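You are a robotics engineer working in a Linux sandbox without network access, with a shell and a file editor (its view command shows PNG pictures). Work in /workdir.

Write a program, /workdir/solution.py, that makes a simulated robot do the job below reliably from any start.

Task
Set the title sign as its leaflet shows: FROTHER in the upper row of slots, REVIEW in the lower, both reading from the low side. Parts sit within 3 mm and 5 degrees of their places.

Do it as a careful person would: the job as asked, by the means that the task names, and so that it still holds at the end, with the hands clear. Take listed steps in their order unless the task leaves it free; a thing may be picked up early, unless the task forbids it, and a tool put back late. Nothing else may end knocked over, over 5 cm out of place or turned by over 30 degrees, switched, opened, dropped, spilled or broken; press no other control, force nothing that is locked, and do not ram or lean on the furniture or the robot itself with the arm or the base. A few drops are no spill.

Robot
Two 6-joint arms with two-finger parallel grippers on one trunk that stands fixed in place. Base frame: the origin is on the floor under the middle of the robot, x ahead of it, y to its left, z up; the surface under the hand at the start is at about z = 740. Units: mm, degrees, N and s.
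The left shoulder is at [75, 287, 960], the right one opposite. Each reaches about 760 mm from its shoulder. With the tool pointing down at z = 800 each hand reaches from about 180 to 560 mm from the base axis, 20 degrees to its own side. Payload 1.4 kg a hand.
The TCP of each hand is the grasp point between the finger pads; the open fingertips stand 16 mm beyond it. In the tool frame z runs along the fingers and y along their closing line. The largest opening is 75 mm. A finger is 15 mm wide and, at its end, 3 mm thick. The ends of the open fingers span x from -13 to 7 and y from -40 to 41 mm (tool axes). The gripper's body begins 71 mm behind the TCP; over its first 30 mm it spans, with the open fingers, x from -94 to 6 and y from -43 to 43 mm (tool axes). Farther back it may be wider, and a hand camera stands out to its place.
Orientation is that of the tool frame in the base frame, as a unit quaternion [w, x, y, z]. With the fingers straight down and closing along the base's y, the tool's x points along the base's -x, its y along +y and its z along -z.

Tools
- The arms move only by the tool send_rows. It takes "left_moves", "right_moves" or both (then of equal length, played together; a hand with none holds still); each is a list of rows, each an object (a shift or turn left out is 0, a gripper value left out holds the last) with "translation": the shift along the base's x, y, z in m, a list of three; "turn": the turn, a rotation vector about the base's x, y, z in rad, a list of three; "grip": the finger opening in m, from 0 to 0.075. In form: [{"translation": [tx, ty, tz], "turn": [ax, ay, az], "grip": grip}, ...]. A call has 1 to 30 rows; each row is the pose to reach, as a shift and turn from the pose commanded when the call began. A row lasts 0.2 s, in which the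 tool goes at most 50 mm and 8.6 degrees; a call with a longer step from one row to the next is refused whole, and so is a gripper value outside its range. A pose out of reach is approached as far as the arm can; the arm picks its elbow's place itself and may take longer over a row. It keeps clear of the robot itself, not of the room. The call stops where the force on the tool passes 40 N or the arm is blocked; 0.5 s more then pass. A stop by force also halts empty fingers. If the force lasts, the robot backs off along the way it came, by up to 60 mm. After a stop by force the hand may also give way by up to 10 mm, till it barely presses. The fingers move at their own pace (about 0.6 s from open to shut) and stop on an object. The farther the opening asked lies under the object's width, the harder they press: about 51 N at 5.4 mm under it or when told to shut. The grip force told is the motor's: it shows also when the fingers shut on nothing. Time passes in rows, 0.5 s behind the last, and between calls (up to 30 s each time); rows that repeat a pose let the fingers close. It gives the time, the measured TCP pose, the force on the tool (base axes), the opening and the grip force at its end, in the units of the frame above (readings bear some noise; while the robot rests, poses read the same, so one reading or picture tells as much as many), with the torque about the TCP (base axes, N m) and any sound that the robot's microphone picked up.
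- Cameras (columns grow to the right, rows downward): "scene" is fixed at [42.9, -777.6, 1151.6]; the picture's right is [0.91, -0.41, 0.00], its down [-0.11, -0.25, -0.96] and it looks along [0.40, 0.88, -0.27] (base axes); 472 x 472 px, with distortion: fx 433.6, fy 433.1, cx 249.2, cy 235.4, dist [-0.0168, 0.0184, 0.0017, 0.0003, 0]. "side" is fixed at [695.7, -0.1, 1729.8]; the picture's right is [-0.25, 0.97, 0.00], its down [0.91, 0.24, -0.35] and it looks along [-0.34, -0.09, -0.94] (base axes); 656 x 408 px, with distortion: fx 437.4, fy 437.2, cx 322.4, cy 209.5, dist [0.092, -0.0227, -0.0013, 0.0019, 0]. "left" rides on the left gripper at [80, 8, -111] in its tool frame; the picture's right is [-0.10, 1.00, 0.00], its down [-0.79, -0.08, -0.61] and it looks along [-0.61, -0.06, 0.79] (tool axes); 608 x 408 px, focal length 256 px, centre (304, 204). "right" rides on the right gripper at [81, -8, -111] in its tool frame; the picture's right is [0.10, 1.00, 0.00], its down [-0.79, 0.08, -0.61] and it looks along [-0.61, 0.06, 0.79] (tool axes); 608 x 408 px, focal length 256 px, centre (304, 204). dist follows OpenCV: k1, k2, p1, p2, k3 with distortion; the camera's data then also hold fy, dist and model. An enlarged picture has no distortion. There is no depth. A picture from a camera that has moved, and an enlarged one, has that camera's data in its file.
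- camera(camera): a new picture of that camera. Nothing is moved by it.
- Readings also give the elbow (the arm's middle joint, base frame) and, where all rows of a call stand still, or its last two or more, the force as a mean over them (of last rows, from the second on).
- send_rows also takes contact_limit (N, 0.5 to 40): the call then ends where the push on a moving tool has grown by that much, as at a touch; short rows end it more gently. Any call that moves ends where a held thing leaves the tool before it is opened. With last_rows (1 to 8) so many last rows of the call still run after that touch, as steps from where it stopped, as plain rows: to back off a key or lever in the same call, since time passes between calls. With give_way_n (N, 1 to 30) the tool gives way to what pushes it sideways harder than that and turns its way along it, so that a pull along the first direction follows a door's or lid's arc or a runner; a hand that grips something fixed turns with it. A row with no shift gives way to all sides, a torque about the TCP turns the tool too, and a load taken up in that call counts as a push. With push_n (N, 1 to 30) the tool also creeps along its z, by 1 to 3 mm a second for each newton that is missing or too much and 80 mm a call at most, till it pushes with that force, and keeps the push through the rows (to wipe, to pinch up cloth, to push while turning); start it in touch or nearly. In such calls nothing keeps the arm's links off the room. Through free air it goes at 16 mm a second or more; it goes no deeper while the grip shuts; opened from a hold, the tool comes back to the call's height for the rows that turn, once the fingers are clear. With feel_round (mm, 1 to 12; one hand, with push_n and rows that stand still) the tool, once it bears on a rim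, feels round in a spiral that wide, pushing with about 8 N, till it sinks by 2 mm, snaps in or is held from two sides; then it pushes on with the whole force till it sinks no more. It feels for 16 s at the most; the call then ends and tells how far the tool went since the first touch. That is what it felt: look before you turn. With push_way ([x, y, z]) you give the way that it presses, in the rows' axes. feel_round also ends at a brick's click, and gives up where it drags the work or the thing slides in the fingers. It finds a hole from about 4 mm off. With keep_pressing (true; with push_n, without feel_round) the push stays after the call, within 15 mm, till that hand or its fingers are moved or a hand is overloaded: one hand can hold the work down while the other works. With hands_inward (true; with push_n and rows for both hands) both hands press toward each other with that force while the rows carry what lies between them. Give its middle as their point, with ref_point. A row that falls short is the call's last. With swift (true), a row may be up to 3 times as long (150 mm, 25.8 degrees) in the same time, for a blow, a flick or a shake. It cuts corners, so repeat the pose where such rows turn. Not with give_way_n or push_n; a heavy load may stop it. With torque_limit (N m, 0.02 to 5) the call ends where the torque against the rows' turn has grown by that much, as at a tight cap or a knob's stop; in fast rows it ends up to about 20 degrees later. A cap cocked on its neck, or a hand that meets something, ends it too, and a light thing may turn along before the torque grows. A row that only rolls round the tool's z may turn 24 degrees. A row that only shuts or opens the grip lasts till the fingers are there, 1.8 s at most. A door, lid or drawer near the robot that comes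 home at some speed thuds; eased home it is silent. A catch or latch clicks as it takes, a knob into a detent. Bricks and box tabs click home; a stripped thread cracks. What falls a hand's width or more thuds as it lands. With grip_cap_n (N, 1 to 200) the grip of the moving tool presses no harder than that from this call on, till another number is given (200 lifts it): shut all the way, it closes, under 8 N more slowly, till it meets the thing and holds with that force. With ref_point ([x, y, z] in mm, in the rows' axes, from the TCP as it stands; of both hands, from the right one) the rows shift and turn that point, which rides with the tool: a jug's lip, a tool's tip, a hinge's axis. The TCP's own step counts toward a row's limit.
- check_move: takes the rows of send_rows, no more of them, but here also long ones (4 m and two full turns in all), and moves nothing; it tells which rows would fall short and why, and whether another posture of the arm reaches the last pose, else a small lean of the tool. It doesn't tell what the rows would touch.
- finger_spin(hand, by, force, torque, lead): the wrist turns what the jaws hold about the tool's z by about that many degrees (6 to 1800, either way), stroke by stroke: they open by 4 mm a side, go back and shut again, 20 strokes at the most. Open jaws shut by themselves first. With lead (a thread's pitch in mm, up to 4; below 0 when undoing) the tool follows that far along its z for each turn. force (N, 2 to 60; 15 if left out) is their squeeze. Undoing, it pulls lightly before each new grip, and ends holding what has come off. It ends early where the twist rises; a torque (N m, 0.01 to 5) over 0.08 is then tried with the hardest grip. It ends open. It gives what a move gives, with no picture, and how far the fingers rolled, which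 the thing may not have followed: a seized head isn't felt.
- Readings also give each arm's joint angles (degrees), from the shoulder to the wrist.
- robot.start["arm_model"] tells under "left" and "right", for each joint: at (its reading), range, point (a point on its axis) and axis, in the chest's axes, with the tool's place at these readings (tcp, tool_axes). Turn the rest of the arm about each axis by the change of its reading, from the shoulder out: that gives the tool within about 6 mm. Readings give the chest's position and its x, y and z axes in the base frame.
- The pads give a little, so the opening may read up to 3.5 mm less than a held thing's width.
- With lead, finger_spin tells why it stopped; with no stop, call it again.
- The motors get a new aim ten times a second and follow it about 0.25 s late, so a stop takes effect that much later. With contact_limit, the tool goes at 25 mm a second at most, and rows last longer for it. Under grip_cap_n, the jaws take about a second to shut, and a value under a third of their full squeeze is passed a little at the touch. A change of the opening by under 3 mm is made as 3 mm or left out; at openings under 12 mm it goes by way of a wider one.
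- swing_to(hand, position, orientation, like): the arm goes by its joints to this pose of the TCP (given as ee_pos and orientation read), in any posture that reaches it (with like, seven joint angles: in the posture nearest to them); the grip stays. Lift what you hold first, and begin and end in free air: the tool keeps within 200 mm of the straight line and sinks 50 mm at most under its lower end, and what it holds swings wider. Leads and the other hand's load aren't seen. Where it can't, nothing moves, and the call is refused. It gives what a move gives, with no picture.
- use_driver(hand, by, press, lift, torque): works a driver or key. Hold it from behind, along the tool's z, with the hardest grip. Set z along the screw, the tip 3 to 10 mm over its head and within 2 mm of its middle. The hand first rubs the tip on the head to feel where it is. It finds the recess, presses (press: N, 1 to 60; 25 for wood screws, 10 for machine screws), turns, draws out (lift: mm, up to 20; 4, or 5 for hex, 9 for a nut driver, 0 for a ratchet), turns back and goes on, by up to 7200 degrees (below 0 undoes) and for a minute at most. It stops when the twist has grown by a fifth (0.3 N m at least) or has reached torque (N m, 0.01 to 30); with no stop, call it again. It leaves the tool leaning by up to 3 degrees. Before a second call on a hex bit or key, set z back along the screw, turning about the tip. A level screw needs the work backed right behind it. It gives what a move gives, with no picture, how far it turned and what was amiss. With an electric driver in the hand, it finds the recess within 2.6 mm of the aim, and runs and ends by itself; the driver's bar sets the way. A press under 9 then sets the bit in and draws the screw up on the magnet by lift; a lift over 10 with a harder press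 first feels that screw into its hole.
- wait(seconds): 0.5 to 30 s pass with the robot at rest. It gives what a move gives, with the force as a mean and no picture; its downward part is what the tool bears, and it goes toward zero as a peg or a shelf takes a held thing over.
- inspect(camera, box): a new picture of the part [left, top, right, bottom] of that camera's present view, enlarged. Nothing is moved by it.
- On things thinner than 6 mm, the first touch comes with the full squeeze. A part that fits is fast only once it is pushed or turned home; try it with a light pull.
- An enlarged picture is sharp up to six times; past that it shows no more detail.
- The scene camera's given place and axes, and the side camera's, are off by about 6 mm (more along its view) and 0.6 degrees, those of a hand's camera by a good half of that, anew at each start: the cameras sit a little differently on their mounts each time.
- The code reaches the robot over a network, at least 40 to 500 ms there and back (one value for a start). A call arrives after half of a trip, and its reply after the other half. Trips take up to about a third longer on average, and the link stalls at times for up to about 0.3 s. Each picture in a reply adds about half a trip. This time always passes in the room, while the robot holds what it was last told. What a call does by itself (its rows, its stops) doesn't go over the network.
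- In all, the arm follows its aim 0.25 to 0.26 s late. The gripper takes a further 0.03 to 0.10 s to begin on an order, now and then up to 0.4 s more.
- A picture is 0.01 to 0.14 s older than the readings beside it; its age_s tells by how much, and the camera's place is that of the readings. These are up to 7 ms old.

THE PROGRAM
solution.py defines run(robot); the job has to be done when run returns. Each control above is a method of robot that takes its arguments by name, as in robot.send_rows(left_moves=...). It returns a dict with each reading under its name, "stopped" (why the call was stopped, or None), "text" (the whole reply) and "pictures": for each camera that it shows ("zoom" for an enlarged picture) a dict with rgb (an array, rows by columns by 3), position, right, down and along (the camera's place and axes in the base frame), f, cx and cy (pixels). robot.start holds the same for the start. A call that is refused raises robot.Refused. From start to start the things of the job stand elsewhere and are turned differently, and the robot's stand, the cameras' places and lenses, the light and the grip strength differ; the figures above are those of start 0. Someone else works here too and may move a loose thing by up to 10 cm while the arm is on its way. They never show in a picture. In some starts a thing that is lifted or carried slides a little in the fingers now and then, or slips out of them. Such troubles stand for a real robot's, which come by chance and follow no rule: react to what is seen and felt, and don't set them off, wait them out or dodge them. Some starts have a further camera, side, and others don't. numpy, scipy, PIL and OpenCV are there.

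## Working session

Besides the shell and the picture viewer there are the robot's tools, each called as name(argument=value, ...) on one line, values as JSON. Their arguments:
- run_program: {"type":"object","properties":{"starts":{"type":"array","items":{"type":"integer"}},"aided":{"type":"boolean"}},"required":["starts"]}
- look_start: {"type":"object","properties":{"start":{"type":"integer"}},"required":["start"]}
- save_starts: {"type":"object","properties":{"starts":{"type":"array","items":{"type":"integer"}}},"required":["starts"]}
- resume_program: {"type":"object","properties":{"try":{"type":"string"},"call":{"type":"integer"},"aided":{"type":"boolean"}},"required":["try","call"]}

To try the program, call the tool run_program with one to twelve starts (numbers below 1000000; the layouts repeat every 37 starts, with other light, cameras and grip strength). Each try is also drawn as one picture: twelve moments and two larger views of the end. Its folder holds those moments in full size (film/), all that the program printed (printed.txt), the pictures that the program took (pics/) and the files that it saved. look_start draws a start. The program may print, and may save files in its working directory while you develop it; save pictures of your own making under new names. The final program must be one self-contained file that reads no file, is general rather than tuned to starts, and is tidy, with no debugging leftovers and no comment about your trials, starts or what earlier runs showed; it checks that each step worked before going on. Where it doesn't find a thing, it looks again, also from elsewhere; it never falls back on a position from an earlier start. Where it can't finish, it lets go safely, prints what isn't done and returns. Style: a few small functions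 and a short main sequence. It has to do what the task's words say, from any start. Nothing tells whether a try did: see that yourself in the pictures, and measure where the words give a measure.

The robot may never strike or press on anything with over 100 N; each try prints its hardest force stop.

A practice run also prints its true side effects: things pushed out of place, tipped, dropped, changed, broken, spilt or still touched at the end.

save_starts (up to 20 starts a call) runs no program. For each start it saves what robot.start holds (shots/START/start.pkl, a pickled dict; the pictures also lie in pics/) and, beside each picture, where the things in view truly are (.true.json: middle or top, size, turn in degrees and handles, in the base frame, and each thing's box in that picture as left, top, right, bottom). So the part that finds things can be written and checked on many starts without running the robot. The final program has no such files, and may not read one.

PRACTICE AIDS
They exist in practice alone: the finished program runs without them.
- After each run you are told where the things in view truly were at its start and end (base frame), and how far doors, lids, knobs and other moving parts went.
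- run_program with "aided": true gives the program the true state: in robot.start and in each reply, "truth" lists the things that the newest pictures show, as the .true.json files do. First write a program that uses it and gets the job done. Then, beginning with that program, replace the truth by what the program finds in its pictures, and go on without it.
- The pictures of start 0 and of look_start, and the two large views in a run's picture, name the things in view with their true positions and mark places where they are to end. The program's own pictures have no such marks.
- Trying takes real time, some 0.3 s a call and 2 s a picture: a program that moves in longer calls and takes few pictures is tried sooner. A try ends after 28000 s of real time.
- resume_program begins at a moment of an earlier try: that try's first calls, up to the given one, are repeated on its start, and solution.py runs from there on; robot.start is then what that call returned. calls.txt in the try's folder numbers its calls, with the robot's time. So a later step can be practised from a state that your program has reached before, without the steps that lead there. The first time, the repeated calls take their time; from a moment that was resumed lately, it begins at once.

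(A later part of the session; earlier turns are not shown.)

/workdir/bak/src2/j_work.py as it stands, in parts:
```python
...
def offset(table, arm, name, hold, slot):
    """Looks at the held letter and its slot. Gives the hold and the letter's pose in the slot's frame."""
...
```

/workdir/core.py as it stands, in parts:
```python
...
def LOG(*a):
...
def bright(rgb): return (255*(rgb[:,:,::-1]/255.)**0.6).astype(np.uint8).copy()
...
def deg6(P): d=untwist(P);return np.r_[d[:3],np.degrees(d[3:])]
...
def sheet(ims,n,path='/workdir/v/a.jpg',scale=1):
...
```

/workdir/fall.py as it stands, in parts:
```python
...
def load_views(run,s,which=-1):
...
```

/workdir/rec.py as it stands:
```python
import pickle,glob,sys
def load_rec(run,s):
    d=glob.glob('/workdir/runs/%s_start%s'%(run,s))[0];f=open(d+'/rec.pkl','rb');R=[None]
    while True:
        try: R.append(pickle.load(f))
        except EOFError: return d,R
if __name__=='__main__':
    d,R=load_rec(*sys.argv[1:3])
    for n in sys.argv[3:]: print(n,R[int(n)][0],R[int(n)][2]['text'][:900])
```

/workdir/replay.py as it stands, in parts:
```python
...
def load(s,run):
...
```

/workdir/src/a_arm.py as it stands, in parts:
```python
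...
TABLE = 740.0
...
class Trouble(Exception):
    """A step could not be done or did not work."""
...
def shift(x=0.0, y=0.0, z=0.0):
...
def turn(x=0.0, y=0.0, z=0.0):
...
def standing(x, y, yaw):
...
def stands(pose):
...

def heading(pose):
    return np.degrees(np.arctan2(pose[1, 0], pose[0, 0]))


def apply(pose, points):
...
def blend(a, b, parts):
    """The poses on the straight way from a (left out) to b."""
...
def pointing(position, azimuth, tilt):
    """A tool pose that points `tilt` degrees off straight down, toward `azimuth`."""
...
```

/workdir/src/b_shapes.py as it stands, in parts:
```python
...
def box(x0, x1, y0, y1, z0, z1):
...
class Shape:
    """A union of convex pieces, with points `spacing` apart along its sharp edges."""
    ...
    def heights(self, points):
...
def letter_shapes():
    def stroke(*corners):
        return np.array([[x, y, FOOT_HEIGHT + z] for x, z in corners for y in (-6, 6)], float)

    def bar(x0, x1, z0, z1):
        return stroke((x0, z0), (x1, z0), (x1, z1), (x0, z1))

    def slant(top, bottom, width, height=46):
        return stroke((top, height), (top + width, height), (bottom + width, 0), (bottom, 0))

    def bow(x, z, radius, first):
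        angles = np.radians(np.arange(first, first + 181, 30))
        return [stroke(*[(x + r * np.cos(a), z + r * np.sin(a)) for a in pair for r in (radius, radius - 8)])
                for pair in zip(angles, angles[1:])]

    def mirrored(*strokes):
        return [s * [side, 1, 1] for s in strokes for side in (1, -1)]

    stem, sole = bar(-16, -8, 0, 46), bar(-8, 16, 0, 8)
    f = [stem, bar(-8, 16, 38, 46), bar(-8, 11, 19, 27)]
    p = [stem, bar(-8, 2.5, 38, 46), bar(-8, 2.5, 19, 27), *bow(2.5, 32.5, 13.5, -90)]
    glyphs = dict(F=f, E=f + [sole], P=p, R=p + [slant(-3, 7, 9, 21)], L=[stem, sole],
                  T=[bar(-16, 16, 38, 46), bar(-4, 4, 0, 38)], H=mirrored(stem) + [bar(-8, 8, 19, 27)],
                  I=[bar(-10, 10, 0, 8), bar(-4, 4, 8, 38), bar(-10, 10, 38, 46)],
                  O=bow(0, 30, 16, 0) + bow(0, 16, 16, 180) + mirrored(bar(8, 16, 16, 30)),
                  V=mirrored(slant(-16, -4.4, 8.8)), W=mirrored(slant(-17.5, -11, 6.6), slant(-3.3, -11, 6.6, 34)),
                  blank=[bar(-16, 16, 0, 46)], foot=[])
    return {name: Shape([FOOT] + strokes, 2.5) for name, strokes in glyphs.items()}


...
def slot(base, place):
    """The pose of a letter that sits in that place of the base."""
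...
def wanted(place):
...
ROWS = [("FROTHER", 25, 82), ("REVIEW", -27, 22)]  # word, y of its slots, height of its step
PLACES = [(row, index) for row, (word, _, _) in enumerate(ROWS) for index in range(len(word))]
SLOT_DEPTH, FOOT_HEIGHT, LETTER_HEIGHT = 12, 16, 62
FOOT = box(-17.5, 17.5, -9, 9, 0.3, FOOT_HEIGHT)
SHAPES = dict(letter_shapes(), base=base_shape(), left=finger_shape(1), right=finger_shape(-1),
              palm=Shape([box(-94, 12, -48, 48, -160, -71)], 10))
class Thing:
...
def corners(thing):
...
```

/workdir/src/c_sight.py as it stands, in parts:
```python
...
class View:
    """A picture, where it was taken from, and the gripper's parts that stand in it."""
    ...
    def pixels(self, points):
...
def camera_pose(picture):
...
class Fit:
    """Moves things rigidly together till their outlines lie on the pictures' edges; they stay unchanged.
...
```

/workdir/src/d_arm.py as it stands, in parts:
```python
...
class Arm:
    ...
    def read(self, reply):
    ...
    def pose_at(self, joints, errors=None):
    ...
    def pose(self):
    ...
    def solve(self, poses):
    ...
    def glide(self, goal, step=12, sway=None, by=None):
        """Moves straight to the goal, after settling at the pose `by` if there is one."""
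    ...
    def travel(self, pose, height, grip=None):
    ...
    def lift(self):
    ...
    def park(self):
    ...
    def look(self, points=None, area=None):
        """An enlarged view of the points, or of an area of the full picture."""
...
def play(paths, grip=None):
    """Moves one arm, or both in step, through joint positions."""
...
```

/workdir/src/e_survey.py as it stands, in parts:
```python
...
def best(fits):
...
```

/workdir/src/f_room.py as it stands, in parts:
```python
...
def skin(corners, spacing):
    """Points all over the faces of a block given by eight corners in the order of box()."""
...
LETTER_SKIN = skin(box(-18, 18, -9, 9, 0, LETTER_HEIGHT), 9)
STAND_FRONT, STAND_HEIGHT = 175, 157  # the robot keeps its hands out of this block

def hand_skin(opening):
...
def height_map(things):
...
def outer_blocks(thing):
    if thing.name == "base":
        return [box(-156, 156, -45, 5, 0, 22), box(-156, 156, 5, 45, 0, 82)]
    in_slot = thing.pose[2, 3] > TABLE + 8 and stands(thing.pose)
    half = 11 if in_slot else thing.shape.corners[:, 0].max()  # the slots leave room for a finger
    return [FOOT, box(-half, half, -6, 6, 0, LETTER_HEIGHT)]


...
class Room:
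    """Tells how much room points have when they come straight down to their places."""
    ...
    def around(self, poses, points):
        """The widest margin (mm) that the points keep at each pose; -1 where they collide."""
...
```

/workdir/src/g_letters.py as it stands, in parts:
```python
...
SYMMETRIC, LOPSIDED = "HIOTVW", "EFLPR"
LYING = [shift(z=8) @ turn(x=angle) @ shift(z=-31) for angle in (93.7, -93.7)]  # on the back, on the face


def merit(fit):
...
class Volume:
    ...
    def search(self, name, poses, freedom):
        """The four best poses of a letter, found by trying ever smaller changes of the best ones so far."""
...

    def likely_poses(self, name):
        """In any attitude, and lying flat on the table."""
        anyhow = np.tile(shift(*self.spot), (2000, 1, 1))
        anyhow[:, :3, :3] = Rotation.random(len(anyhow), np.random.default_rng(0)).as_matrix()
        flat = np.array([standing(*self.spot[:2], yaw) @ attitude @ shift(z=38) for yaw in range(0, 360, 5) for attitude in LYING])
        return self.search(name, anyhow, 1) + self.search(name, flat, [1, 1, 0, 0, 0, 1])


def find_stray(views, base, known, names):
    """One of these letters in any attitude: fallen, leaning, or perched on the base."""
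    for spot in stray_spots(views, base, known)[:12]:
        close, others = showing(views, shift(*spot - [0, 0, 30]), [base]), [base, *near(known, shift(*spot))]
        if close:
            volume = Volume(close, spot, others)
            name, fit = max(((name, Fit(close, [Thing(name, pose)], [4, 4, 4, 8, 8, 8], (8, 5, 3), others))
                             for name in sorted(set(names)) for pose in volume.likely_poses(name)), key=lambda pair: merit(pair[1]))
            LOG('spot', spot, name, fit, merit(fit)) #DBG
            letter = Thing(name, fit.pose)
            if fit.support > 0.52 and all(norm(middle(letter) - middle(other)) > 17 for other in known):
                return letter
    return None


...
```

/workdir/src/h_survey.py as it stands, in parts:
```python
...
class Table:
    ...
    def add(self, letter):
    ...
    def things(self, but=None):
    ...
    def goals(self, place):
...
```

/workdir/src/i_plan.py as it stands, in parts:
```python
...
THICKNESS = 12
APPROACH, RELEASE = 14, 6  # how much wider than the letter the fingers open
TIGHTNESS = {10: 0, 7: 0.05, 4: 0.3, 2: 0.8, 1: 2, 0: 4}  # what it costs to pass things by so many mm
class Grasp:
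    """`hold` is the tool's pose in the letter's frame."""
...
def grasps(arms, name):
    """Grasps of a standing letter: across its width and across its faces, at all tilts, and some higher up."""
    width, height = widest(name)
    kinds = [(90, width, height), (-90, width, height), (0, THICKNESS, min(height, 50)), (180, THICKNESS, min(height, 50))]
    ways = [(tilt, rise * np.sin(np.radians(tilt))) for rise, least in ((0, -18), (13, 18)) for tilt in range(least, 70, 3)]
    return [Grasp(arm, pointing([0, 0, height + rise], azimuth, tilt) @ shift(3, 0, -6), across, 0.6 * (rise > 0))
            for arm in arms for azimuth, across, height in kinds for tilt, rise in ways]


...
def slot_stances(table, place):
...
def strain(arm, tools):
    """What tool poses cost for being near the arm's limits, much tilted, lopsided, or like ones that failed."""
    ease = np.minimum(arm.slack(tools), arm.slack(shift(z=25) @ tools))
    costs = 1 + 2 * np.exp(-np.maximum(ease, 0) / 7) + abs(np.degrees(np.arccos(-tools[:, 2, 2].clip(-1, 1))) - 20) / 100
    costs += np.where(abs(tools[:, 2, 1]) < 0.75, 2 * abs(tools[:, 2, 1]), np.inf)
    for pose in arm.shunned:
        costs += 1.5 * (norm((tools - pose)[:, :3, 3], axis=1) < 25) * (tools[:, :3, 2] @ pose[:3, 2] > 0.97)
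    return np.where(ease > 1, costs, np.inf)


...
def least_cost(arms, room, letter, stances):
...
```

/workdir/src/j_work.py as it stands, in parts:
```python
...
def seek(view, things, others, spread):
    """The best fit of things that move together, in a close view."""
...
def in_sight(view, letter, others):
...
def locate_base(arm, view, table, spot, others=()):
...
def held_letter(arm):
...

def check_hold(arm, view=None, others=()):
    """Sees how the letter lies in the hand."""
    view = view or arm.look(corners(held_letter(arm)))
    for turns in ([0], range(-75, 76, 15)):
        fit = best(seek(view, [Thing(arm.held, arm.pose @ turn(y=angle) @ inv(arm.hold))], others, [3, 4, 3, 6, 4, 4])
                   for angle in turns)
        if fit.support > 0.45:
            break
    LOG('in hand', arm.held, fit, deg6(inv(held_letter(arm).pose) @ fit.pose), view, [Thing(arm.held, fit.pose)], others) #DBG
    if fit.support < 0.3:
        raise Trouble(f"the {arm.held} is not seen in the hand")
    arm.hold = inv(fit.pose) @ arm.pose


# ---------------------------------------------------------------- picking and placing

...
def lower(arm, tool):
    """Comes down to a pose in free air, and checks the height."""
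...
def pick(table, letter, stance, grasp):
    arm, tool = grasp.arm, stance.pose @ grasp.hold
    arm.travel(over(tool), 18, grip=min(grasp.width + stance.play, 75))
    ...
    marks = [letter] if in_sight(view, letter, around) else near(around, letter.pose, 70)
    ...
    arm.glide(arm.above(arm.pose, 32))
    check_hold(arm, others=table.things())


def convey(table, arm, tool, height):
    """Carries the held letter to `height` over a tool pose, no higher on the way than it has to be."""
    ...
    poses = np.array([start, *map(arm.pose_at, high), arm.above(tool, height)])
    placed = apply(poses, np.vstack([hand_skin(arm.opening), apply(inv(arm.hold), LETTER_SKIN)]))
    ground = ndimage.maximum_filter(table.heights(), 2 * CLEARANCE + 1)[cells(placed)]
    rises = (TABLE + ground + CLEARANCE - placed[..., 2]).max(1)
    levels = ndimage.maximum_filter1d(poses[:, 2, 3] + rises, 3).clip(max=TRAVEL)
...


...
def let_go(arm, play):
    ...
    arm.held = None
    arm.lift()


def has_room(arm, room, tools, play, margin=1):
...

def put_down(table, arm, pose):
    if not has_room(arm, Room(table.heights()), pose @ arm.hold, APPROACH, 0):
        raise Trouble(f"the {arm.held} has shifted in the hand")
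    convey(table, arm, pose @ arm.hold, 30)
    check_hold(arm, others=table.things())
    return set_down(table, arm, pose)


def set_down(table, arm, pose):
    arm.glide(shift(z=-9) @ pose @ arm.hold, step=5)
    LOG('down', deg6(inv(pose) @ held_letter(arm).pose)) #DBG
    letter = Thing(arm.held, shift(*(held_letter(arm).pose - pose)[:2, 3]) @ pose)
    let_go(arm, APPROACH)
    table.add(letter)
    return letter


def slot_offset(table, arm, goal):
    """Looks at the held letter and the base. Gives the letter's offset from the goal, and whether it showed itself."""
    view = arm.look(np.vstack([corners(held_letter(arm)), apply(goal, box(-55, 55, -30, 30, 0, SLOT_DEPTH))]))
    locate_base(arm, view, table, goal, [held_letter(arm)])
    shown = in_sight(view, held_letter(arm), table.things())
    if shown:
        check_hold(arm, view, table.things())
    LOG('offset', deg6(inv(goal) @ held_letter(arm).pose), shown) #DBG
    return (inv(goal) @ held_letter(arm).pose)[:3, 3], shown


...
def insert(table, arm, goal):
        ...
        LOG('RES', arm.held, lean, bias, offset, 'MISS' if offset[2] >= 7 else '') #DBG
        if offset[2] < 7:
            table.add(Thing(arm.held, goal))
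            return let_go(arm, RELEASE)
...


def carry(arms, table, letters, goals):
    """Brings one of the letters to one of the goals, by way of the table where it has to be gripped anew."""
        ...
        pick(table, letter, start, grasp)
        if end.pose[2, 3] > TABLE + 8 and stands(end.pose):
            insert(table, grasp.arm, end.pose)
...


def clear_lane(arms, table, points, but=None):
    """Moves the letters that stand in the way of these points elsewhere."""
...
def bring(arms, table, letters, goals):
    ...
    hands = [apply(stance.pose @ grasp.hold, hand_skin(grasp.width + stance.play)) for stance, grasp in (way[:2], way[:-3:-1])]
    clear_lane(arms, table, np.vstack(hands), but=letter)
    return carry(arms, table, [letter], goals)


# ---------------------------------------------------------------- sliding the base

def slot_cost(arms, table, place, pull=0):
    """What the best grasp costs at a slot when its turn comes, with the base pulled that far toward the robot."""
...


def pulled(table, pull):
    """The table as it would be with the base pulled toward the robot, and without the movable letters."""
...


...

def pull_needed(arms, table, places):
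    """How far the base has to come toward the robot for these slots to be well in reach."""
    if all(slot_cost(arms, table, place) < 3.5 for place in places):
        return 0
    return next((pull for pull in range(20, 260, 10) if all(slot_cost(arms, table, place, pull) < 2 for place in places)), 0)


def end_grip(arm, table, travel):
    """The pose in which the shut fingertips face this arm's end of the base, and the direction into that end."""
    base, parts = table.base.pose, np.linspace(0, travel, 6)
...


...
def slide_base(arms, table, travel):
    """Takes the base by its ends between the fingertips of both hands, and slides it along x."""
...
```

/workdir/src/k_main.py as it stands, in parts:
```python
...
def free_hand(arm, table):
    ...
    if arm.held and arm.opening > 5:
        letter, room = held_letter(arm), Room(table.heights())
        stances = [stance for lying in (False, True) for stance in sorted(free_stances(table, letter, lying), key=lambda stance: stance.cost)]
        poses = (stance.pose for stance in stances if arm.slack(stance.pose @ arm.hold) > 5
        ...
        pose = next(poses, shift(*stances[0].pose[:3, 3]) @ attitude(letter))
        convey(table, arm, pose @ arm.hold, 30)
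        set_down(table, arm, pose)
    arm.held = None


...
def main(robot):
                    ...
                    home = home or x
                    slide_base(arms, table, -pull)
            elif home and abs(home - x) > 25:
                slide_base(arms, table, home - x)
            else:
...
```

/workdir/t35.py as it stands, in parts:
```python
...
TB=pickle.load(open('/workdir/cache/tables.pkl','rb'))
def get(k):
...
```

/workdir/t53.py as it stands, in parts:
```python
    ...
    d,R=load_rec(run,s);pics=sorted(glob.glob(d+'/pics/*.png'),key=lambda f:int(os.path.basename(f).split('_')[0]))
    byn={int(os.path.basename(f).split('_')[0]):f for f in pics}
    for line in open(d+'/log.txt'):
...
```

```bash
cd /workdir; cat runs/025_start14/pics/048_zoom.json | head -c 400; echo; python - <<'E'
s=open('t53.py').read()
s=s.replace("byn={int(os.path.basename(f).split('_')[0]):f for f in pics}","""ins=[n for n,r in enumerate(R) if r and r[0]=='inspect'];pics=[f for f in pics if 'zoom' in f];print(len(ins),len(pics),end='; ');byn=dict(zip(ins,pics))""")
open('t53.py','w').write(s)
E
OMP_NUM_THREADS=1 python t53.py
```

```text
{"position": [224.5, -298.4, 1069.3], "right": [-0.9391, 0.3412, -0.0417], "down": [0.1245, 0.4507, 0.884], "along": [0.3205, 0.8249, -0.4657], "f": 511.1, "cx": 608.0, "cy": 408.0, "age_s": 0.05}
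397 397; 218 218; 424 424; 436 436; 133 133; 164 164; 279 279; 280 280; 99 99; 119 119; 113 113; 108 108; {'V': (10, np.float64(0.54)), 'W': (9, np.float64(0.57)), 'R': (14, np.float64(0.65)), 'O': (14, np.float64(0.71)), 'F': (14, np.float64(0.74)), 'E': (14, np.float64(0.74)), 'T': (14, np.float64(0.71)), 'H': (13, np.float64(0.72)), 'I': (12, np.float64(0.73))}
```

```bash
cd /workdir; cat > t54.py <<'E'
from core import *
import pickle
D=pickle.load(open('cache/close.pkl','rb'))
def stroke(*c): return np.array([[x,y,16+z] for x,z in c for y in(-6,6)],float)
def mir(*s): return [a*[k,1,1] for a in s for k in(1,-1)]
def bar(x0,x1,z0,z1): return stroke((x0,z0),(x1,z0),(x1,z1),(x0,z1))
def bow(x,z,radius,first,th=8):
    an=np.radians(np.arange(first,first+181,30))
    return [stroke(*[(x+r*np.cos(a),z+r*np.sin(a)) for a in pair for r in(radius,radius-th)]) for pair in zip(an,an[1:])]
M=dict(V=(lambda p:mir(stroke((-p[0],46),(-p[1],46),(p[3],0),(-p[2],0))),[16,7.2,4.4,4.4]),
 W=(lambda p:mir(stroke((-p[0],46),(-p[1],46),(-p[3],0),(-p[2],0)),stroke((-p[4],p[5]),(p[4],p[5]),(-p[6],0),(-p[7],0))),[17.5,10.9,11,4.4,3.3,34,4.4,11]),
 R=(lambda p:[bar(-16,-8,0,46),bar(-8,p[0],38,46),bar(-8,p[0],46-2*p[1],54-2*p[1]),*bow(p[0],46-p[1],p[1],-90),stroke((p[2],21),(p[3],21),(p[5],0),(p[4],0))],[2.5,13.5,-3,6,7,16]))
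for c in sys.argv[1]:
    f,p=M[c];p=np.array(p,float);V=[View(a,camera_pose(a)) for a,_,_ in D[c][:10]];P=[b for _,b,_ in D[c][:10]]
    def score(p,keep=False):
        SHAPES[c]=Shape([FOOT]+f(p),2.5);F=[Fit([v],[Thing(c,q)],[5,5,5,3,3,3],(6,3)) for v,q in zip(V,P)]
        if keep: P[:]=[x.pose for x in F]
        return np.mean([x.support for x in F])
    s=score(p,True);print(c,s)
    for step in (1,.5,.5,.25,.25):
        for i in range(len(p)):
            for sg in (1,-1):
                while True:
                    q=p.copy();q[i]+=sg*step;t=score(q)
                    if t>s+5e-4: p,s=q,t
                    else: break
        s=score(p,True);print(p,round(s,3),flush=True)
E
OMP_NUM_THREADS=1 python t54.py VR > o0 & OMP_NUM_THREADS=1 python t54.py W >o1; wait; cat o0 o1
```

```text
V 0.5330565937884899
[15.   7.2  5.4  2.4] 0.614
[16.   7.7  5.4  2.9] 0.711
[16.   7.7  4.9  2.9] 0.714
[16.    7.95  5.15  3.15] 0.734
[16.    7.95  5.15  3.15] 0.733
R 0.6308776562324657
[ 2.5 13.5 -4.   5.   7.  16. ] 0.636
[ 2.5 14.  -3.5  5.5  7.  16. ] 0.661
[ 2.  14.  -3.5  5.5  7.  16. ] 0.679
[ 2.   14.   -3.75  5.5   7.   15.75] 0.68
[ 2.   14.   -3.75  5.5   7.   15.75] 0.68
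W 0.5761983512934411
[17.5 11.9 11.   4.4  3.3 34.   3.4  9. ] 0.672
[17.5 11.4 11.   4.9  3.3 34.   3.9  9.5] 0.742
[17.5 11.4 11.   4.9  3.3 34.   3.9  9.5] 0.742
[17.5  11.4  11.    4.9   3.05 34.    3.65  9.75] 0.752
[17.5  11.4  11.    4.9   3.05 34.    3.65  9.75] 0.752
```

```bash
cd /workdir; f(){ awk -v a=$2 -v b=$3 '$1>=a && $1<=b' runs/025_start$1/log.txt | grep -v " slot \| named \| spots\? \|SURVEY" | cut -c1-150; }; f 2 463 476; f 2 425 436;  f 2 614 626 | grep "in hand\|down"; f 7 191 203 | grep "in hand\|down"; python - <<'E'
from rec import *
_,R=load_rec('025','2');last=None
for n in range(463,477):
    o=[(t['centre'],t['yaw'],t.get('tilt',0)) for t in R[n][2].get('truth',[]) if t['name'].startswith('r letter') and t['centre'][0]>400 and t['centre'][1]<-90]
    if o and o!=last: print(n,R[n][0],o);last=o
E
```

```text
463 ===== R 1 right 32.0 tilt 30.7  start 0.0 [ 519.5 -289.6  750. ] -> [ 415. -175.  740.]
465 locate R s0.73 n165 [-1.   0.2 -0.5  0.6  0.3 -0.3] #80
466 high 0.5
466 at grasp [ 0.1 -0.4 -0.5  0.1 -0.  -0. ]
467 opening 30.8 32.0
469 in hand R s0.61 n146 [ 1.4 -0.4  0.  -0.2 -1.7  0. ] #81
469 convey [862. 849. 876. 884. 885. 883.]
471 in hand R s0.63 n132 [-0.  -0.  -0.2 -0.1  0.  -0.1] #82
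472 down [ 2.6 -1.5 27.  -0.5 -0.4 -0.1]
474 ===== R 1 right 32.0 tilt 18.0  start 0.0 [ 417.6 -176.5  740. ] -> [ 572.4 -251.2  810. ]
476 locate R s0.11 n141 [  0.  -17.4  -4.3   0.2  -0.5   0.5] #83
476 TROUBLE the R is not where it was
425 ===== T 1 left 32.0 tilt 42.7  start 0.0 [544.9  59.  750. ] -> [515.  50. 740.]
427 locate T s0.75 n153 [-0.9 -0.7 -1.8 -0.4  0.3 -0.2] #71
428 high 2.6
428 at grasp [ 1.7  2.8 -0.8  0.2 -0.1 -0. ]
429 opening 30.8 32.0
431 in hand T s0.68 n112 [ 0.  -0.3  1.1 -0.1  1.5 -0.3] #72
431 convey [803. 818. 808. 819. 827. 830. 837. 836.]
433 in hand T s0.68 n112 [ 0.   0.1  0.2  0.  -0.1  0.1] #73
434 down [ 3.  -0.9  0.8 -0.2 -0.8 -0. ]
436 blocker E
436 ===== E 1 right 12 tilt 17.9  start 0.0 [ 365.2 -233.7  740. ] -> [ 415. -200.  740.]
620 in hand R s0.66 n168 [ 0.2  0.5  0.2 -0.2  0.9 -2.3] #91
623 in hand R s0.66 n157 [-0.   0.2  0.   0.2 -0.   0. ] #92
624 down [ 4.   4.   4.5  1.1 -1.1  0.2]
198 in hand O s0.73 n170 [ 0.1  0.5 -0.7  0.2 -1.4 -0.9] #8
200 in hand O s0.77 n171 [-0.1 -0.3 -0.  -0.1  0.1 -0.5] #9
201 down [-2.  -1.5  1.9 -0.3  0.5 -0.2]
463 send_rows [([501.0, -255.0, 748.0], 61.0, 94)]
467 send_rows [([501.0, -256.0, 748.0], 62.0, 94)]
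468 send_rows [([496.0, -256.0, 773.0], 62.0, 93)]
470 send_rows [([425.0, -158.0, 802.0], 1.0, 1)]
472 send_rows [([426.0, -158.0, 801.0], 1.0, 1)]
473 send_rows [([459.0, -95.0, 748.0], -46.0, 94)]
```

```bash
cd /workdir; cat > ed.py <<'E'
def sub(f,a,b):
    s=open('/workdir/src/'+f).read();assert s.count(a)==1,(f,s.count(a),a);open('/workdir/src/'+f,'w').write(s.replace(a,b))
def cut(f,a,z,b):
    s=open('/workdir/src/'+f).read();i=s.index(a);j=len(s) if z is None else s.index(z,i);open('/workdir/src/'+f,'w').write(s[:i]+b+s[j:])
E
python - <<'E'
from ed import *
sub('b_shapes.py','p = [stem, bar(-8, 2.5, 38, 46), bar(-8, 2.5, 19, 27), *bow(2.5, 32.5, 13.5, -90)]','p = [stem, bar(-8, 2, 38, 46), bar(-8, 2, 18, 26), *bow(2, 32, 14, -90)]')
sub('b_shapes.py','slant(-3, 7, 9, 21)','slant(-3.7, 7, 9, 21)')
sub('b_shapes.py','V=mirrored(slant(-16, -4.4, 8.8)), W=mirrored(slant(-17.5, -11, 6.6), slant(-3.3, -11, 6.6, 34)),\n                  blank=[bar(-16, 16, 0, 46)], foot=[])','V=mirrored(slant(-16, -5.1, 8.1)), W=mirrored(slant(-17.5, -11, 6.1), slant(-3.05, -9.75, 6.1, 34)),\n                  foot=[])')
sub('i_plan.py','''    kinds = [(90, width, height), (-90, width, height), (0, THICKNESS, min(height, 50)), (180, THICKNESS, min(height, 50))]
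''','''    kinds = [(90, width, height, 0.7 * (name in "VW")), (0, THICKNESS, min(height, 50), 0)]  # V and W swing on their tips
''')
sub('i_plan.py','''    return [Grasp(arm, pointing([0, 0, height + rise], azimuth, tilt) @ shift(3, 0, -6), across, 0.6 * (rise > 0))
            for arm in arms for azimuth, across, height in kinds for tilt, rise in ways]''','''    return [Grasp(arm, pointing([0, 0, height + rise], azimuth + side, tilt) @ shift(3, 0, -6), across, cost + 0.6 * (rise > 0))
            for arm in arms for azimuth, across, height, cost in kinds for side in (0, 180) for tilt, rise in ways]''')
sub('i_plan.py','''        costs += 1.5 * (norm((tools - pose)[:, :3, 3], axis=1) < 25) * (tools[:, :3, 2] @ pose[:3, 2] > 0.97)
''','''        costs += (norm((tools - pose)[:, :3, 3], axis=1) < 25) * np.interp(tools[:, :3, 2] @ pose[:3, 2], [0.94, 1], [0, 2.5])
''')
cut('j_work.py','def check_hold','# ---------------------------------------------------------------- picking','''def check_hold(arm, others, view=None):
    """Sees how the letter lies in the hand, and tells whether it could be seen."""
    view = view or arm.look(corners(held_letter(arm)))
    if not in_sight(view, held_letter(arm), others):
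        return False
    for angles in ([0], range(-75, 76, 15)):
        swung = [arm.pose @ shift(z=10) @ turn(y=angle) @ shift(z=-10) @ inv(arm.hold) for angle in angles]
        fit = best(seek(view, [Thing(arm.held, pose)], others, [3, 4, 3, 6, 4, 4]) for pose in swung)
        if fit.support > 0.52:
            break
    LOG('in hand', arm.held, fit, deg6(inv(held_letter(arm).pose) @ fit.pose), view, [Thing(arm.held, fit.pose)], others) #DBG
    if fit.support > 0.35 and fit.count > 50:
        arm.hold = inv(fit.pose) @ arm.pose
    return fit.support > 0.35


''')
sub('j_work.py','''    check_hold(arm, others=table.things())


def convey''','''    check_hold(arm, table.things())


def convey''')
sub('j_work.py','''    placed = apply(poses, np.vstack([hand_skin(arm.opening), apply(inv(arm.hold), LETTER_SKIN)]))
''','''    placed = apply(poses, np.vstack([hand_skin(arm.opening), apply(inv(arm.hold), LETTER_SKIN)]))
    placed = np.hstack([placed, poses[:, None, :3, 3] - [0, 0, LETTER_HEIGHT]])  # the letter may swing down
''')
cut('j_work.py','def put_down','def slot_offset','''def put_down(table, arm, pose):
    if not has_room(arm, Room(table.heights()), pose @ arm.hold, APPROACH, 0):
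        raise Trouble(f"the {arm.held} has shifted in the hand")
    set_down(table, arm, pose)
    if held_letter(arm).pose[2, 3] > pose[2, 3] + 12:
        raise Trouble(f"the {arm.held} doesn't get down to the table")
    letter = Thing(arm.held, shift(*(held_letter(arm).pose - pose)[:2, 3]) @ pose)
    let_go(arm, APPROACH)
    table.add(letter)
    return letter


def set_down(table, arm, pose):
    convey(table, arm, pose @ arm.hold, 30)
    check_hold(arm, table.things())
    arm.glide(shift(z=-9) @ pose @ arm.hold, step=5)
    LOG('down', deg6(inv(pose) @ held_letter(arm).pose)) #DBG


''')
sub('j_work.py','''    shown = in_sight(view, held_letter(arm), table.things())
    if shown:
        check_hold(arm, view, table.things())
''','''    shown = check_hold(arm, table.things(), view)
''')
sub('j_work.py','''        if offset[2] < 7:
''','''        if offset[2] < 7 and norm(offset[:2]) < 9:
''')
sub('j_work.py','''            arm.lift()
            check_hold(arm)
''','''            arm.lift()
            check_hold(arm, table.things())
''')
sub('j_work.py','''    clear_lane(arms, table, np.vstack(hands), but=letter)
    return carry(arms, table, [letter], goals)
''','''    clear_lane(arms, table, np.vstack(hands), but=letter)
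    room = Room(table.heights(but=letter))
    return carry(arms, table, [letter], [goal for goal in goals if on_base(goal.pose) or room.around(goal.pose, LETTER_SKIN + [0, 0, 20]) > 7])
''')
sub('j_work.py','if end.pose[2, 3] > TABLE + 8 and stands(end.pose):','if on_base(end.pose):')
sub('f_room.py','''    in_slot = thing.pose[2, 3] > TABLE + 8 and stands(thing.pose)
    half = 11 if in_slot else''','''    half = 11 if on_base(thing.pose) else''')
sub('a_arm.py','''def heading(pose):''','''def on_base(pose):
    return stands(pose) and pose[2, 3] > TABLE + 8


def heading(pose):''')
cut('j_work.py','def end_grip',None,'''def clamp(arm, table, travel):
    """The best pose in which the open fingers straddle this arm's end of the base's high step."""
    base, cleared = table.base.pose, table.cleared()
    end, shifts = np.sign(base[1, 0]) * arm.side, [shift(x) for x in np.linspace(0, travel, 6)]
    ways = np.array(list(itertools.product((130, 142), (54, 64, 74), range(-42, 43, 6), range(14, 60, 4))))
    tools = np.array([base @ pointing([end * along, ROWS[0][1], height], 90 * (1 + end) + askew, tilt)
                      for along, height, askew, tilt in ways])
    room, rest = Room(cleared.heights()), Room(np.maximum(table.clutter, height_map(cleared.loose)))
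    margins = np.min([room.around(tools, hand_skin(75))] + [rest.around(move @ tools, hand_skin(75)) for move in shifts], axis=0)
    costs = np.max([strain(arm, move @ tools) for move in shifts], axis=0) + [TIGHTNESS.get(m, np.inf) for m in margins]
    costs += ways[:, 1] / 60 + (ways[:, 2] / 18) ** 2
    if np.isinf(costs.min()) or min(rest.around(move @ base, BASE_SKIN) for move in shifts) < 2:
        raise Trouble(f"the {arm.name} hand can't move the base")
    LOG('clamp', arm.name, costs.min(), margins[costs.argmin()], ways[costs.argmin()]) #DBG
    return tools[costs.argmin()]


def together(arms, goals, step):
    """Moves both hands in step, straight to their goals."""
    starts = [arm.pose_at(arm.aim) for arm in arms]
    count = int(max(map(distance, starts, goals)) / step) + 1
    play({arm: [*arm.solve(np.array(blend(start, goal, count) + [goal]))] for arm, start, goal in zip(arms, starts, goals)})
    LOG('together', *[(arm.pose - goal)[:3, 3] for arm, goal in zip(arms, goals)]) #DBG


def haul(arms, travel):
    """Shuts both grips, lifts the base just off the table (dragged, it would tip), and sets it down farther along x."""
    play({arm: [arm.aim] * 2 for arm in arms}, grip=0)
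    LOG('clamped', *[arm.opening for arm in arms]) #DBG
    if not all(34 < arm.opening < 58 for arm in arms):
        raise Trouble("the base was not caught")
    low, rises = [arm.pose for arm in arms], np.full(2, 12.0)
    for _ in range(5):
        short = np.array([8 + (pose - arm.pose)[2, 3] for pose, arm in zip(low, arms)])
        LOG('short', short, rises) #DBG
        if short.max() < 2:
            break
        rises += short.clip(0)
        together(arms, [shift(z=rise) @ pose for pose, rise in zip(low, rises)], 3)
    together(arms, [shift(travel, 0, rise) @ pose for pose, rise in zip(low, rises)], 6)
    together(arms, [shift(travel, 0, -4) @ pose for pose in low], 3)


def move_base(arms, table, travel):
    tools = [clamp(arm, table, travel) for arm in arms]
    swept = np.vstack([apply(table.base.pose, BASE_SKIN), *[apply(tool, hand_skin(75))[::3] for tool in tools]])
    clear_lane(arms, table, np.vstack([swept + [x, 0, 0] for x in np.linspace(0, travel, 20)]))
    for arm in arms:
        arm.park()
    for arm, tool in zip(arms, tools):
        arm.travel(tool, 75, grip=75)
        locate_base(arm, arm.look(apply(shift(*tool[:3, 3]), box(-60, 60, -70, 70, -60, 30))), table, tool)
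        lower(arm, tool)
    try:
        haul(arms, travel)
    finally:
        play({arm: [arm.aim] * 2 for arm in arms}, grip=75)
    for arm in arms:
        arm.lift()
''')
sub('f_room.py','STAND_FRONT,','BASE_SKIN = skin(box(-156, 156, -45, 45, 16, 20), 9)\nSTAND_FRONT,')
sub('j_work.py','sliding the base','moving the base')
sub('k_main.py','slide_base(arms, table, -pull)','move_base(arms, table, -pull)')
sub('k_main.py','slide_base(arms, table, home - x)','move_base(arms, table, home - x)')
sub('k_main.py','''        letter, room = held_letter(arm), Room(table.heights())
''','''        check_hold(arm, table.things())
        letter, room = held_letter(arm), Room(table.heights())
''')
sub('k_main.py','''        convey(table, arm, pose @ arm.hold, 30)
        set_down(table, arm, pose)
''','''        set_down(table, arm, pose)
        let_go(arm, APPROACH)
''')
E
grep -n blank src/[a-z]_*.py
cat > t40.py <<'E'
from t35 import *
import core
for k in sorted(TB)[int(sys.argv[1])::2]:
    arms,T=get(k);t=time.time();rev=heading(T.base.pose)>0
    if not rev: T.base.pose=T.base.pose@turn(z=180)
    for p in PLACES[:7]:
        l=max((l for l in T.loose if l.name==wanted(p)),key=lambda l:l.pose[0,3]);T.loose.remove(l);T.add(Thing(l.name,slot(T.base,p)))
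    inside=cv2.fillConvexPoly(np.zeros_like(T.clutter), cv2.convexHull(cv2.findNonZero(np.uint8(T.bare))), 1)
    T.clutter[(ndimage.maximum_filter(inside,121)>0)&(T.clutter==40)]=14;T.clutter[(ndimage.minimum_filter(inside,21)==0)&(T.clutter==80)]=14
    pull=pull_needed(arms,T,PLACES[7:]);out=[]
    core.LOG=lambda *a:out.append('%s %.1f m%d %s'%(a[1][0],a[2],a[3],a[4]))
    for a in arms:
        try: clamp(a,T,-(pull or 40))
        except Trouble as e: out.append(a.name+' NONE')
    print(k,'REV'*int(rev),T.base.pose[:2,3].round(),round(heading(T.base.pose)),pull,*out,'%.0fs'%(time.time()-t),flush=True)
E
OMP_NUM_THREADS=1 python t40.py 0 > o0 2>&1 & OMP_NUM_THREADS=1 python t40.py 1 > o1 2>&1; wait; sort -n o0 o1
```

```text
0  [554. -13.] 91 0 l 2.1 m10 [142  54   0  42] r 2.2 m7 [142  64   0  26] 18s
1  [ 579. -123.] 88 0 l 2.3 m10 [142  54   0  54] r 2.3 m7 [142  64   0  26] 23s
2 REV [ 596. -142.] 92 0 l 2.3 m10 [142  54   0  54] r 2.7 m10 [142  54 -12  42] 18s
3  [ 560. -101.] 89 0 l 2.2 m10 [142  54   0  42] r 2.2 m7 [142  64   0  26] 21s
4  [ 613. -159.] 98 0 l 2.3 m7 [142  54   0  50] r 5.4 m7 [130  74 -24  42] 20s
5  [ 617. -180.] 84 0 l 3.6 m7 [142  54  18  58] r 2.4 m10 [142  54  -6  42] 17s
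6  [565. -23.] 92 0 l 2.1 m10 [142  54   0  42] r 2.2 m10 [142  54   0  42] 17s
7  [571. -49.] 95 0 l 2.1 m10 [142  54   0  42] r 2.4 m7 [142  64   0  26] 19s
8  [ 587. -196.] 91 0 l 2.5 m7 [142  54   6  50] r 2.6 m7 [142  64  -6  26] 19s
9  [572. -86.] 93 0 l 2.1 m10 [142  54   0  42] r 2.3 m7 [142  64   0  26] 18s
10  [540. -30.] 90 0 l 2.1 m10 [142  54   0  42] r 2.1 m10 [142  54   0  42] 32s
11  [ 590. -118.] 90 0 l 2.3 m10 [142  54   6  46] r 2.4 m7 [142  64  -6  26] 16s
12 REV [573.  18.] 81 0 left NONE right NONE 18s
13  [490. -30.] 90 0 l 2.1 m10 [142  54   0  42] r 2.1 m10 [142  54   0  42] 7s
14  [592. -30.] 88 0 l 2.3 m10 [142  54   6  42] r 2.3 m10 [142  64   0  34] 18s
15 REV [686.  82.] 92 0 l 4.5 m7 [142  64  24  54] r 5.6 m4 [130  54 -30  58] 14s
16  [539. -67.] 98 0 l 2.1 m10 [142  54   0  42] r 2.3 m7 [142  64   0  26] 24s
17 REV [ 604. -137.] 91 0 l 2.4 m10 [142  54   6  54] r 2.7 m10 [142  54 -12  42] 20s
18  [ 609. -211.] 100 0 l 2.3 m10 [142  54   0  54] r 6.2 m4 [130  54 -30  58] 18s
19  [698. -80.] 90 0 l 6.0 m4 [142  74  30  58] r 5.4 m4 [130  54 -24  58] 15s
20 REV [543.  12.] 79 0 left NONE right NONE 21s
21  [581.   1.] 91 0 l 2.1 m10 [142  54   0  42] r 2.4 m7 [142  64   0  34] 19s
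22  [561. -53.] 93 0 l 2.1 m10 [142  54   0  42] r 2.2 m7 [142  64   0  26] 20s
23  [593. -56.] 90 0 l 2.3 m10 [142  54   0  46] r 2.4 m10 [142  64  -6  38] 21s
24  [493. -34.] 90 0 l 2.1 m10 [142  54   0  42] r 2.2 m7 [142  64   0  26] 8s
25  [ 624. -258.] 91 0 l 4.3 m10 [142  54  18  58] r 5.4 m4 [130  54 -30  54] 19s
```

```bash
cd /workdir; python - <<'E'
from ed import *
sub('f_room.py','-45, 45, 16, 20','-45, 45, 20, 22')
cut('j_work.py','def slot_cost','def pulled','''def slots_cost(arms, table, places):
    """What the best grasp costs at the hardest of these slots when its turn comes."""
    stages = [(place, table.cleared(PLACES[:PLACES.index(place)])) for place in places]
    return max((least_cost(arms, Room(stage.heights()), Thing(wanted(place), np.eye(4)), slot_stances(stage, place))
                for place, stage in stages), default=0)


''')
cut('j_work.py','def pull_needed','def clamp','''def pull_needed(arms, table, places):
    """How far the base has to come toward the robot for these slots to be well in reach."""
    if slots_cost(arms, table, places) < 4:
        return 0
    pulls = [0, *range(40, int(table.base.pose[0, 3]) - 440, 20)]
    return min(pulls, key=lambda pull: slots_cost(arms, pulled(table, pull), places) + pull / 70)


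''')
E
OMP_NUM_THREADS=1 python t40.py 0 > o0 2>&1 & OMP_NUM_THREADS=1 python t40.py 1 > o1 2>&1; wait; sort -n o0 o1
```

```text
0  [554. -13.] 91 80 l 2.1 m10 [142  54   0  42] r 2.2 m7 [142  64   0  26] 15s
1  [ 579. -123.] 88 60 l 2.3 m10 [142  54   0  54] r 2.3 m7 [142  64   0  26] 14s
2 REV [ 596. -142.] 92 60 l 2.3 m10 [142  54   0  54] r 2.7 m10 [142  54 -12  42] 16s
3  [ 560. -101.] 89 60 l 2.2 m10 [142  54   0  42] r 2.2 m7 [142  64   0  26] 14s
4  [ 613. -159.] 98 80 l 2.3 m7 [142  54   0  50] r 5.4 m7 [130  74 -24  42] 17s
5  [ 617. -180.] 84 120 l 3.6 m7 [142  54  18  58] r 2.4 m10 [142  54  -6  42] 17s
6  [565. -23.] 92 100 l 2.1 m10 [142  54   0  42] r 2.2 m10 [142  54   0  42] 18s
7  [571. -49.] 95 80 l 2.1 m10 [142  54   0  42] r 2.4 m7 [142  64   0  26] 16s
8  [ 587. -196.] 91 80 l 2.5 m7 [142  54   6  50] r 2.6 m7 [142  64  -6  26] 19s
9  [572. -86.] 93 80 l 2.1 m10 [142  54   0  42] r 2.3 m7 [142  64   0  26] 16s
10  [540. -30.] 90 60 l 2.1 m10 [142  54   0  42] r 2.1 m10 [142  54   0  42] 15s
11  [ 590. -118.] 90 80 l 2.3 m10 [142  54   6  46] r 2.4 m7 [142  64  -6  26] 19s
12 REV [573.  18.] 81 100 l 2.6 m10 [142  54   6  42] r 2.1 m10 [142  54   0  42] 17s
13  [490. -30.] 90 0 l 2.1 m10 [142  54   0  42] r 2.1 m10 [142  54   0  42] 9s
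14  [592. -30.] 88 120 l 2.3 m10 [142  54   6  42] r 2.3 m10 [142  64   0  34] 18s
15 REV [686.  82.] 92 200 l 4.5 m7 [142  64  24  54] r 5.6 m4 [130  54 -30  58] 23s
16  [539. -67.] 98 60 l 2.1 m10 [142  54   0  42] r 2.3 m7 [142  64   0  26] 14s
17 REV [ 604. -137.] 91 80 l 2.4 m10 [142  54   6  54] r 2.7 m10 [142  54 -12  42] 19s
18  [ 609. -211.] 100 60 l 2.3 m10 [142  54   0  54] r 6.2 m4 [130  54 -30  58] 18s
19  [698. -80.] 90 220 l 6.0 m4 [142  74  30  58] r 5.4 m4 [130  54 -24  58] 22s
20 REV [543.  12.] 79 60 l 2.3 m10 [142  54   6  42] r 2.1 m10 [142  54   0  42] 15s
21  [581.   1.] 91 100 l 2.1 m10 [142  54   0  42] r 2.4 m7 [142  64   0  34] 16s
22  [561. -53.] 93 80 l 2.1 m10 [142  54   0  42] r 2.2 m7 [142  64   0  26] 16s
23  [593. -56.] 90 100 l 2.3 m10 [142  54   0  46] r 2.4 m7 [142  64  -6  30] 17s
24  [493. -34.] 90 0 l 2.1 m10 [142  54   0  42] r 2.2 m7 [142  64   0  26] 8s
25  [ 624. -258.] 91 80 l 4.3 m10 [142  54  18  58] r 5.4 m4 [130  54 -30  54] 19s
```

```bash
cd /workdir; awk '$1==516' runs/025_start12/log.txt | grep "spot\|named" | cut -c1-200; ls runs/025_start12/views*; cat > t55.py <<'E'
from fall import *
V,base,L=load_views('025','12',4)
p=np.array([[378,103,757.]]);ims=[]
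for v in V:
    px=v.pixels(p)[0];d=norm(v.pose[:3,3]-p[0])
    if 0<px[0]<v.rgb.shape[1] and 0<px[1]<v.rgb.shape[0]:
        r=v.focal*70/d;M=np.array([[130/r,0,130-px[0]*130/r],[0,130/r,130-px[1]*130/r]])
        ims.append(cv2.warpAffine(bright(v.rgb),M,(260,260))[::-1,::-1])
sheet(ims,6)
E
python t55.py
```

```text
516 named L:461/+153 I:640/+275 E:1407/+147 V:945/+402 E:1147/+81 P:932/+42 W:1261/+861 R:784/+71 F:753/+63 R:725/+108 O:722/+426 T:746/+340 R:893/+152
516 spots 0.60 0.32 0.18 0.16 0.15 0.14 0.13 0.12 0.11 0.10 0.09 0.09 0.08 0.08 0.08 0.08 0.06 0.06 0.06 0.03 0.03 0.03 0.02 0.02 0.02
516 spot [630.  33. 746.] H s0.67 n1956 816.8
516 spots 0.32 0.18 0.16 0.15 0.14 0.13 0.12 0.11 0.10 0.09 0.09 0.08 0.08 0.08 0.08 0.06 0.06 0.06 0.03 0.03 0.03 0.02 0.02
516 spot [393.  96. 746.] E s0.36 n2209 238.2
516 spot [ 708. -108.  782.] E s0.37 n2303 272.1
516 spot [ 705. -210.  782.] E s0.43 n1654 291.2
516 spot [ 480. -132.  782.] E s0.22 n2132 -65.1
516 spot [474. -51. 776.] E s0.23 n2037 -35.2
516 spot [ 702. -264.  788.] E s0.42 n1255 212.8
516 spot [708. -54. 788.] E s0.36 n2471 278.7
516 spot [474. -27. 812.] E s0.14 n1429 -155.8
516 spot [480. -99. 818.] E s0.23 n1504 -22.8
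516 spot [ 516. -195.  794.] E s0.14 n1428 -151.2
516 spot [ 483. -138.  818.] E s0.13 n713 -85.7
516 spot [741.  72. 782.] E s0.26 n1677 16.3
runs/025_start12/views287.pkl
runs/025_start12/views351.pkl
runs/025_start12/views441.pkl
runs/025_start12/views516.pkl
runs/025_start12/views56.pkl
runs/025_start12/views594.pkl
runs/025_start12/views658.pkl
runs/025_start12/views751.pkl
runs/025_start12/views839.pkl
runs/025_start12/views903.pkl
```

View /workdir/v/a.jpg

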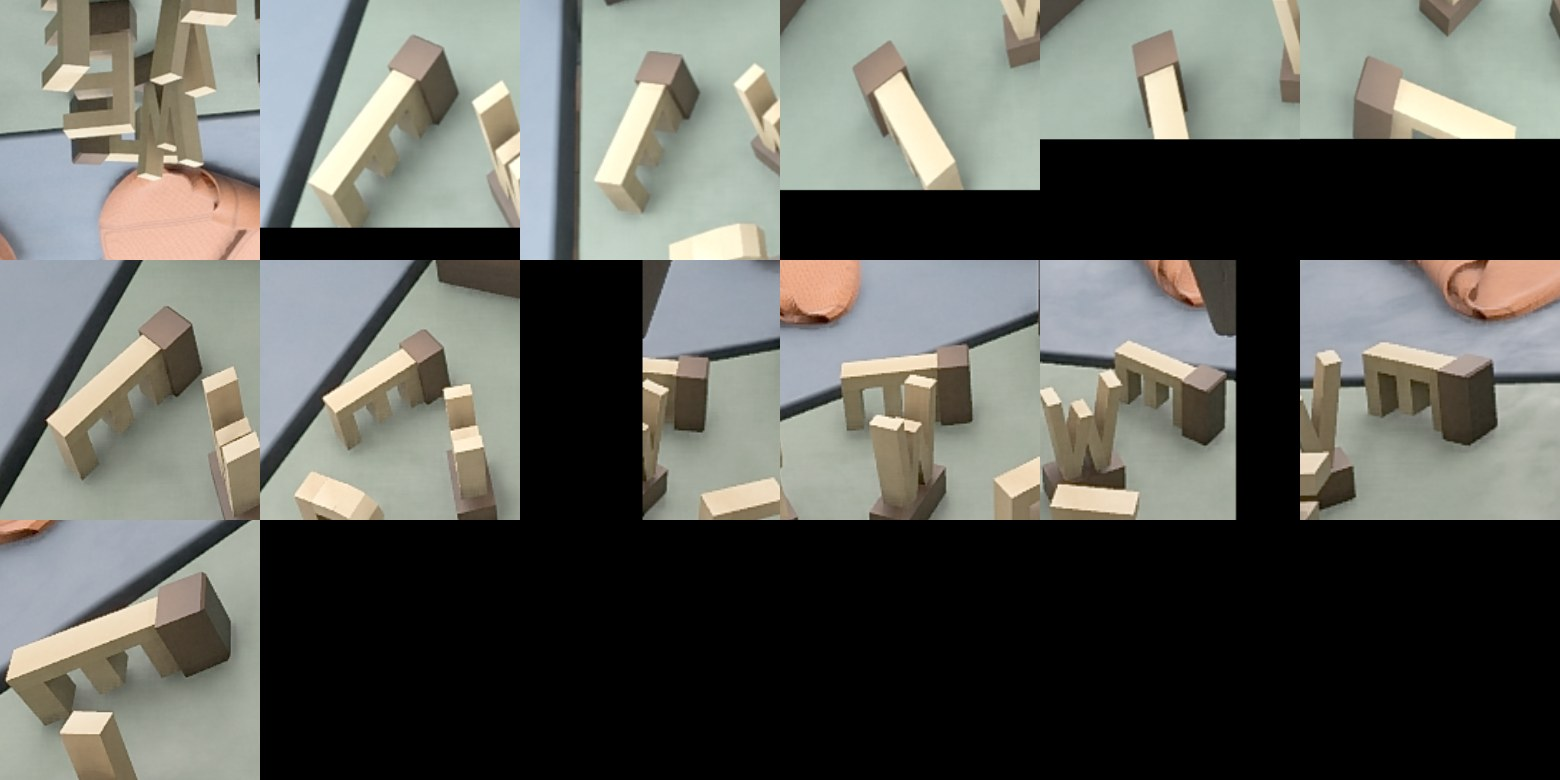

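```bash
cd /workdir; cat t43.py; python - <<'E'
from ed import *
cut('g_letters.py','    def likely_poses','def find_stray','''    def likely_poses(self, name):
        """In any attitude, lying flat on the table, and lying on a side."""
        random = np.random.default_rng(0)
        spots = self.spot + random.normal(0, 8, (2000, 3))
        anyhow = np.array([shift(*spot) for spot in spots])
        anyhow[:, :3, :3] = Rotation.random(len(spots), random).as_matrix()
        resting = [np.array([standing(*spot[:2], 7 * i) @ pair[i % 2] @ shift(z=38) for i, spot in enumerate(spots[:600])])
                   for pair in (LYING, SIDEWAYS)]
        return self.search(name, anyhow, 1) + [pose for poses in resting for pose in self.search(name, poses, [1, 1, 0, 0, 0, 1])]


''')
sub('g_letters.py','''  # on the back, on the face
''','''  # on the back, on the face
SIDEWAYS = [shift(z=16.5) @ turn(y=angle) @ shift(z=-31) for angle in (92, -92)]
''')
E
```

```text
from fall import *
for a in sys.argv[1:]:
    run,s=a.split('_');V,base,L=load_views(run,s);t=time.time();c=f'cache/known{a}.pkl'
    if not os.path.exists(c): pickle.dump([(l.name,l.pose) for l in name_letters(V,base,feet_on_table(V,base)+feet_in_slots(V,base))],open(c,'wb'))
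    known=[Thing(*l) for l in pickle.load(open(c,'rb'))];names=list('FROTHERREVIEWPL')
    for k in known:
        if k.name in names: names.remove(k.name)
    t=time.time();S=list(known);add_strays(V,base,S,'FROTHERREVIEWPL');S=S[len(known):];out=[]
    for l in L:
        if any(norm(middle(k)-l[1])<6 for k in known): continue
        m=min(S,key=lambda k:norm(middle(k)-l[1]),default=None)
        out.append('%s%s t%d -> '%(l[0],np.round(l[1]).astype(int),l[2])+('%s d%.1f t%.0f'%(m.name,norm(middle(m)-l[1]),np.degrees(np.arccos(m.pose[2,2]))) if m else '-'))
    print(a,'%.0fs'%(time.time()-t),*out,sep='\n   ',flush=True)
```

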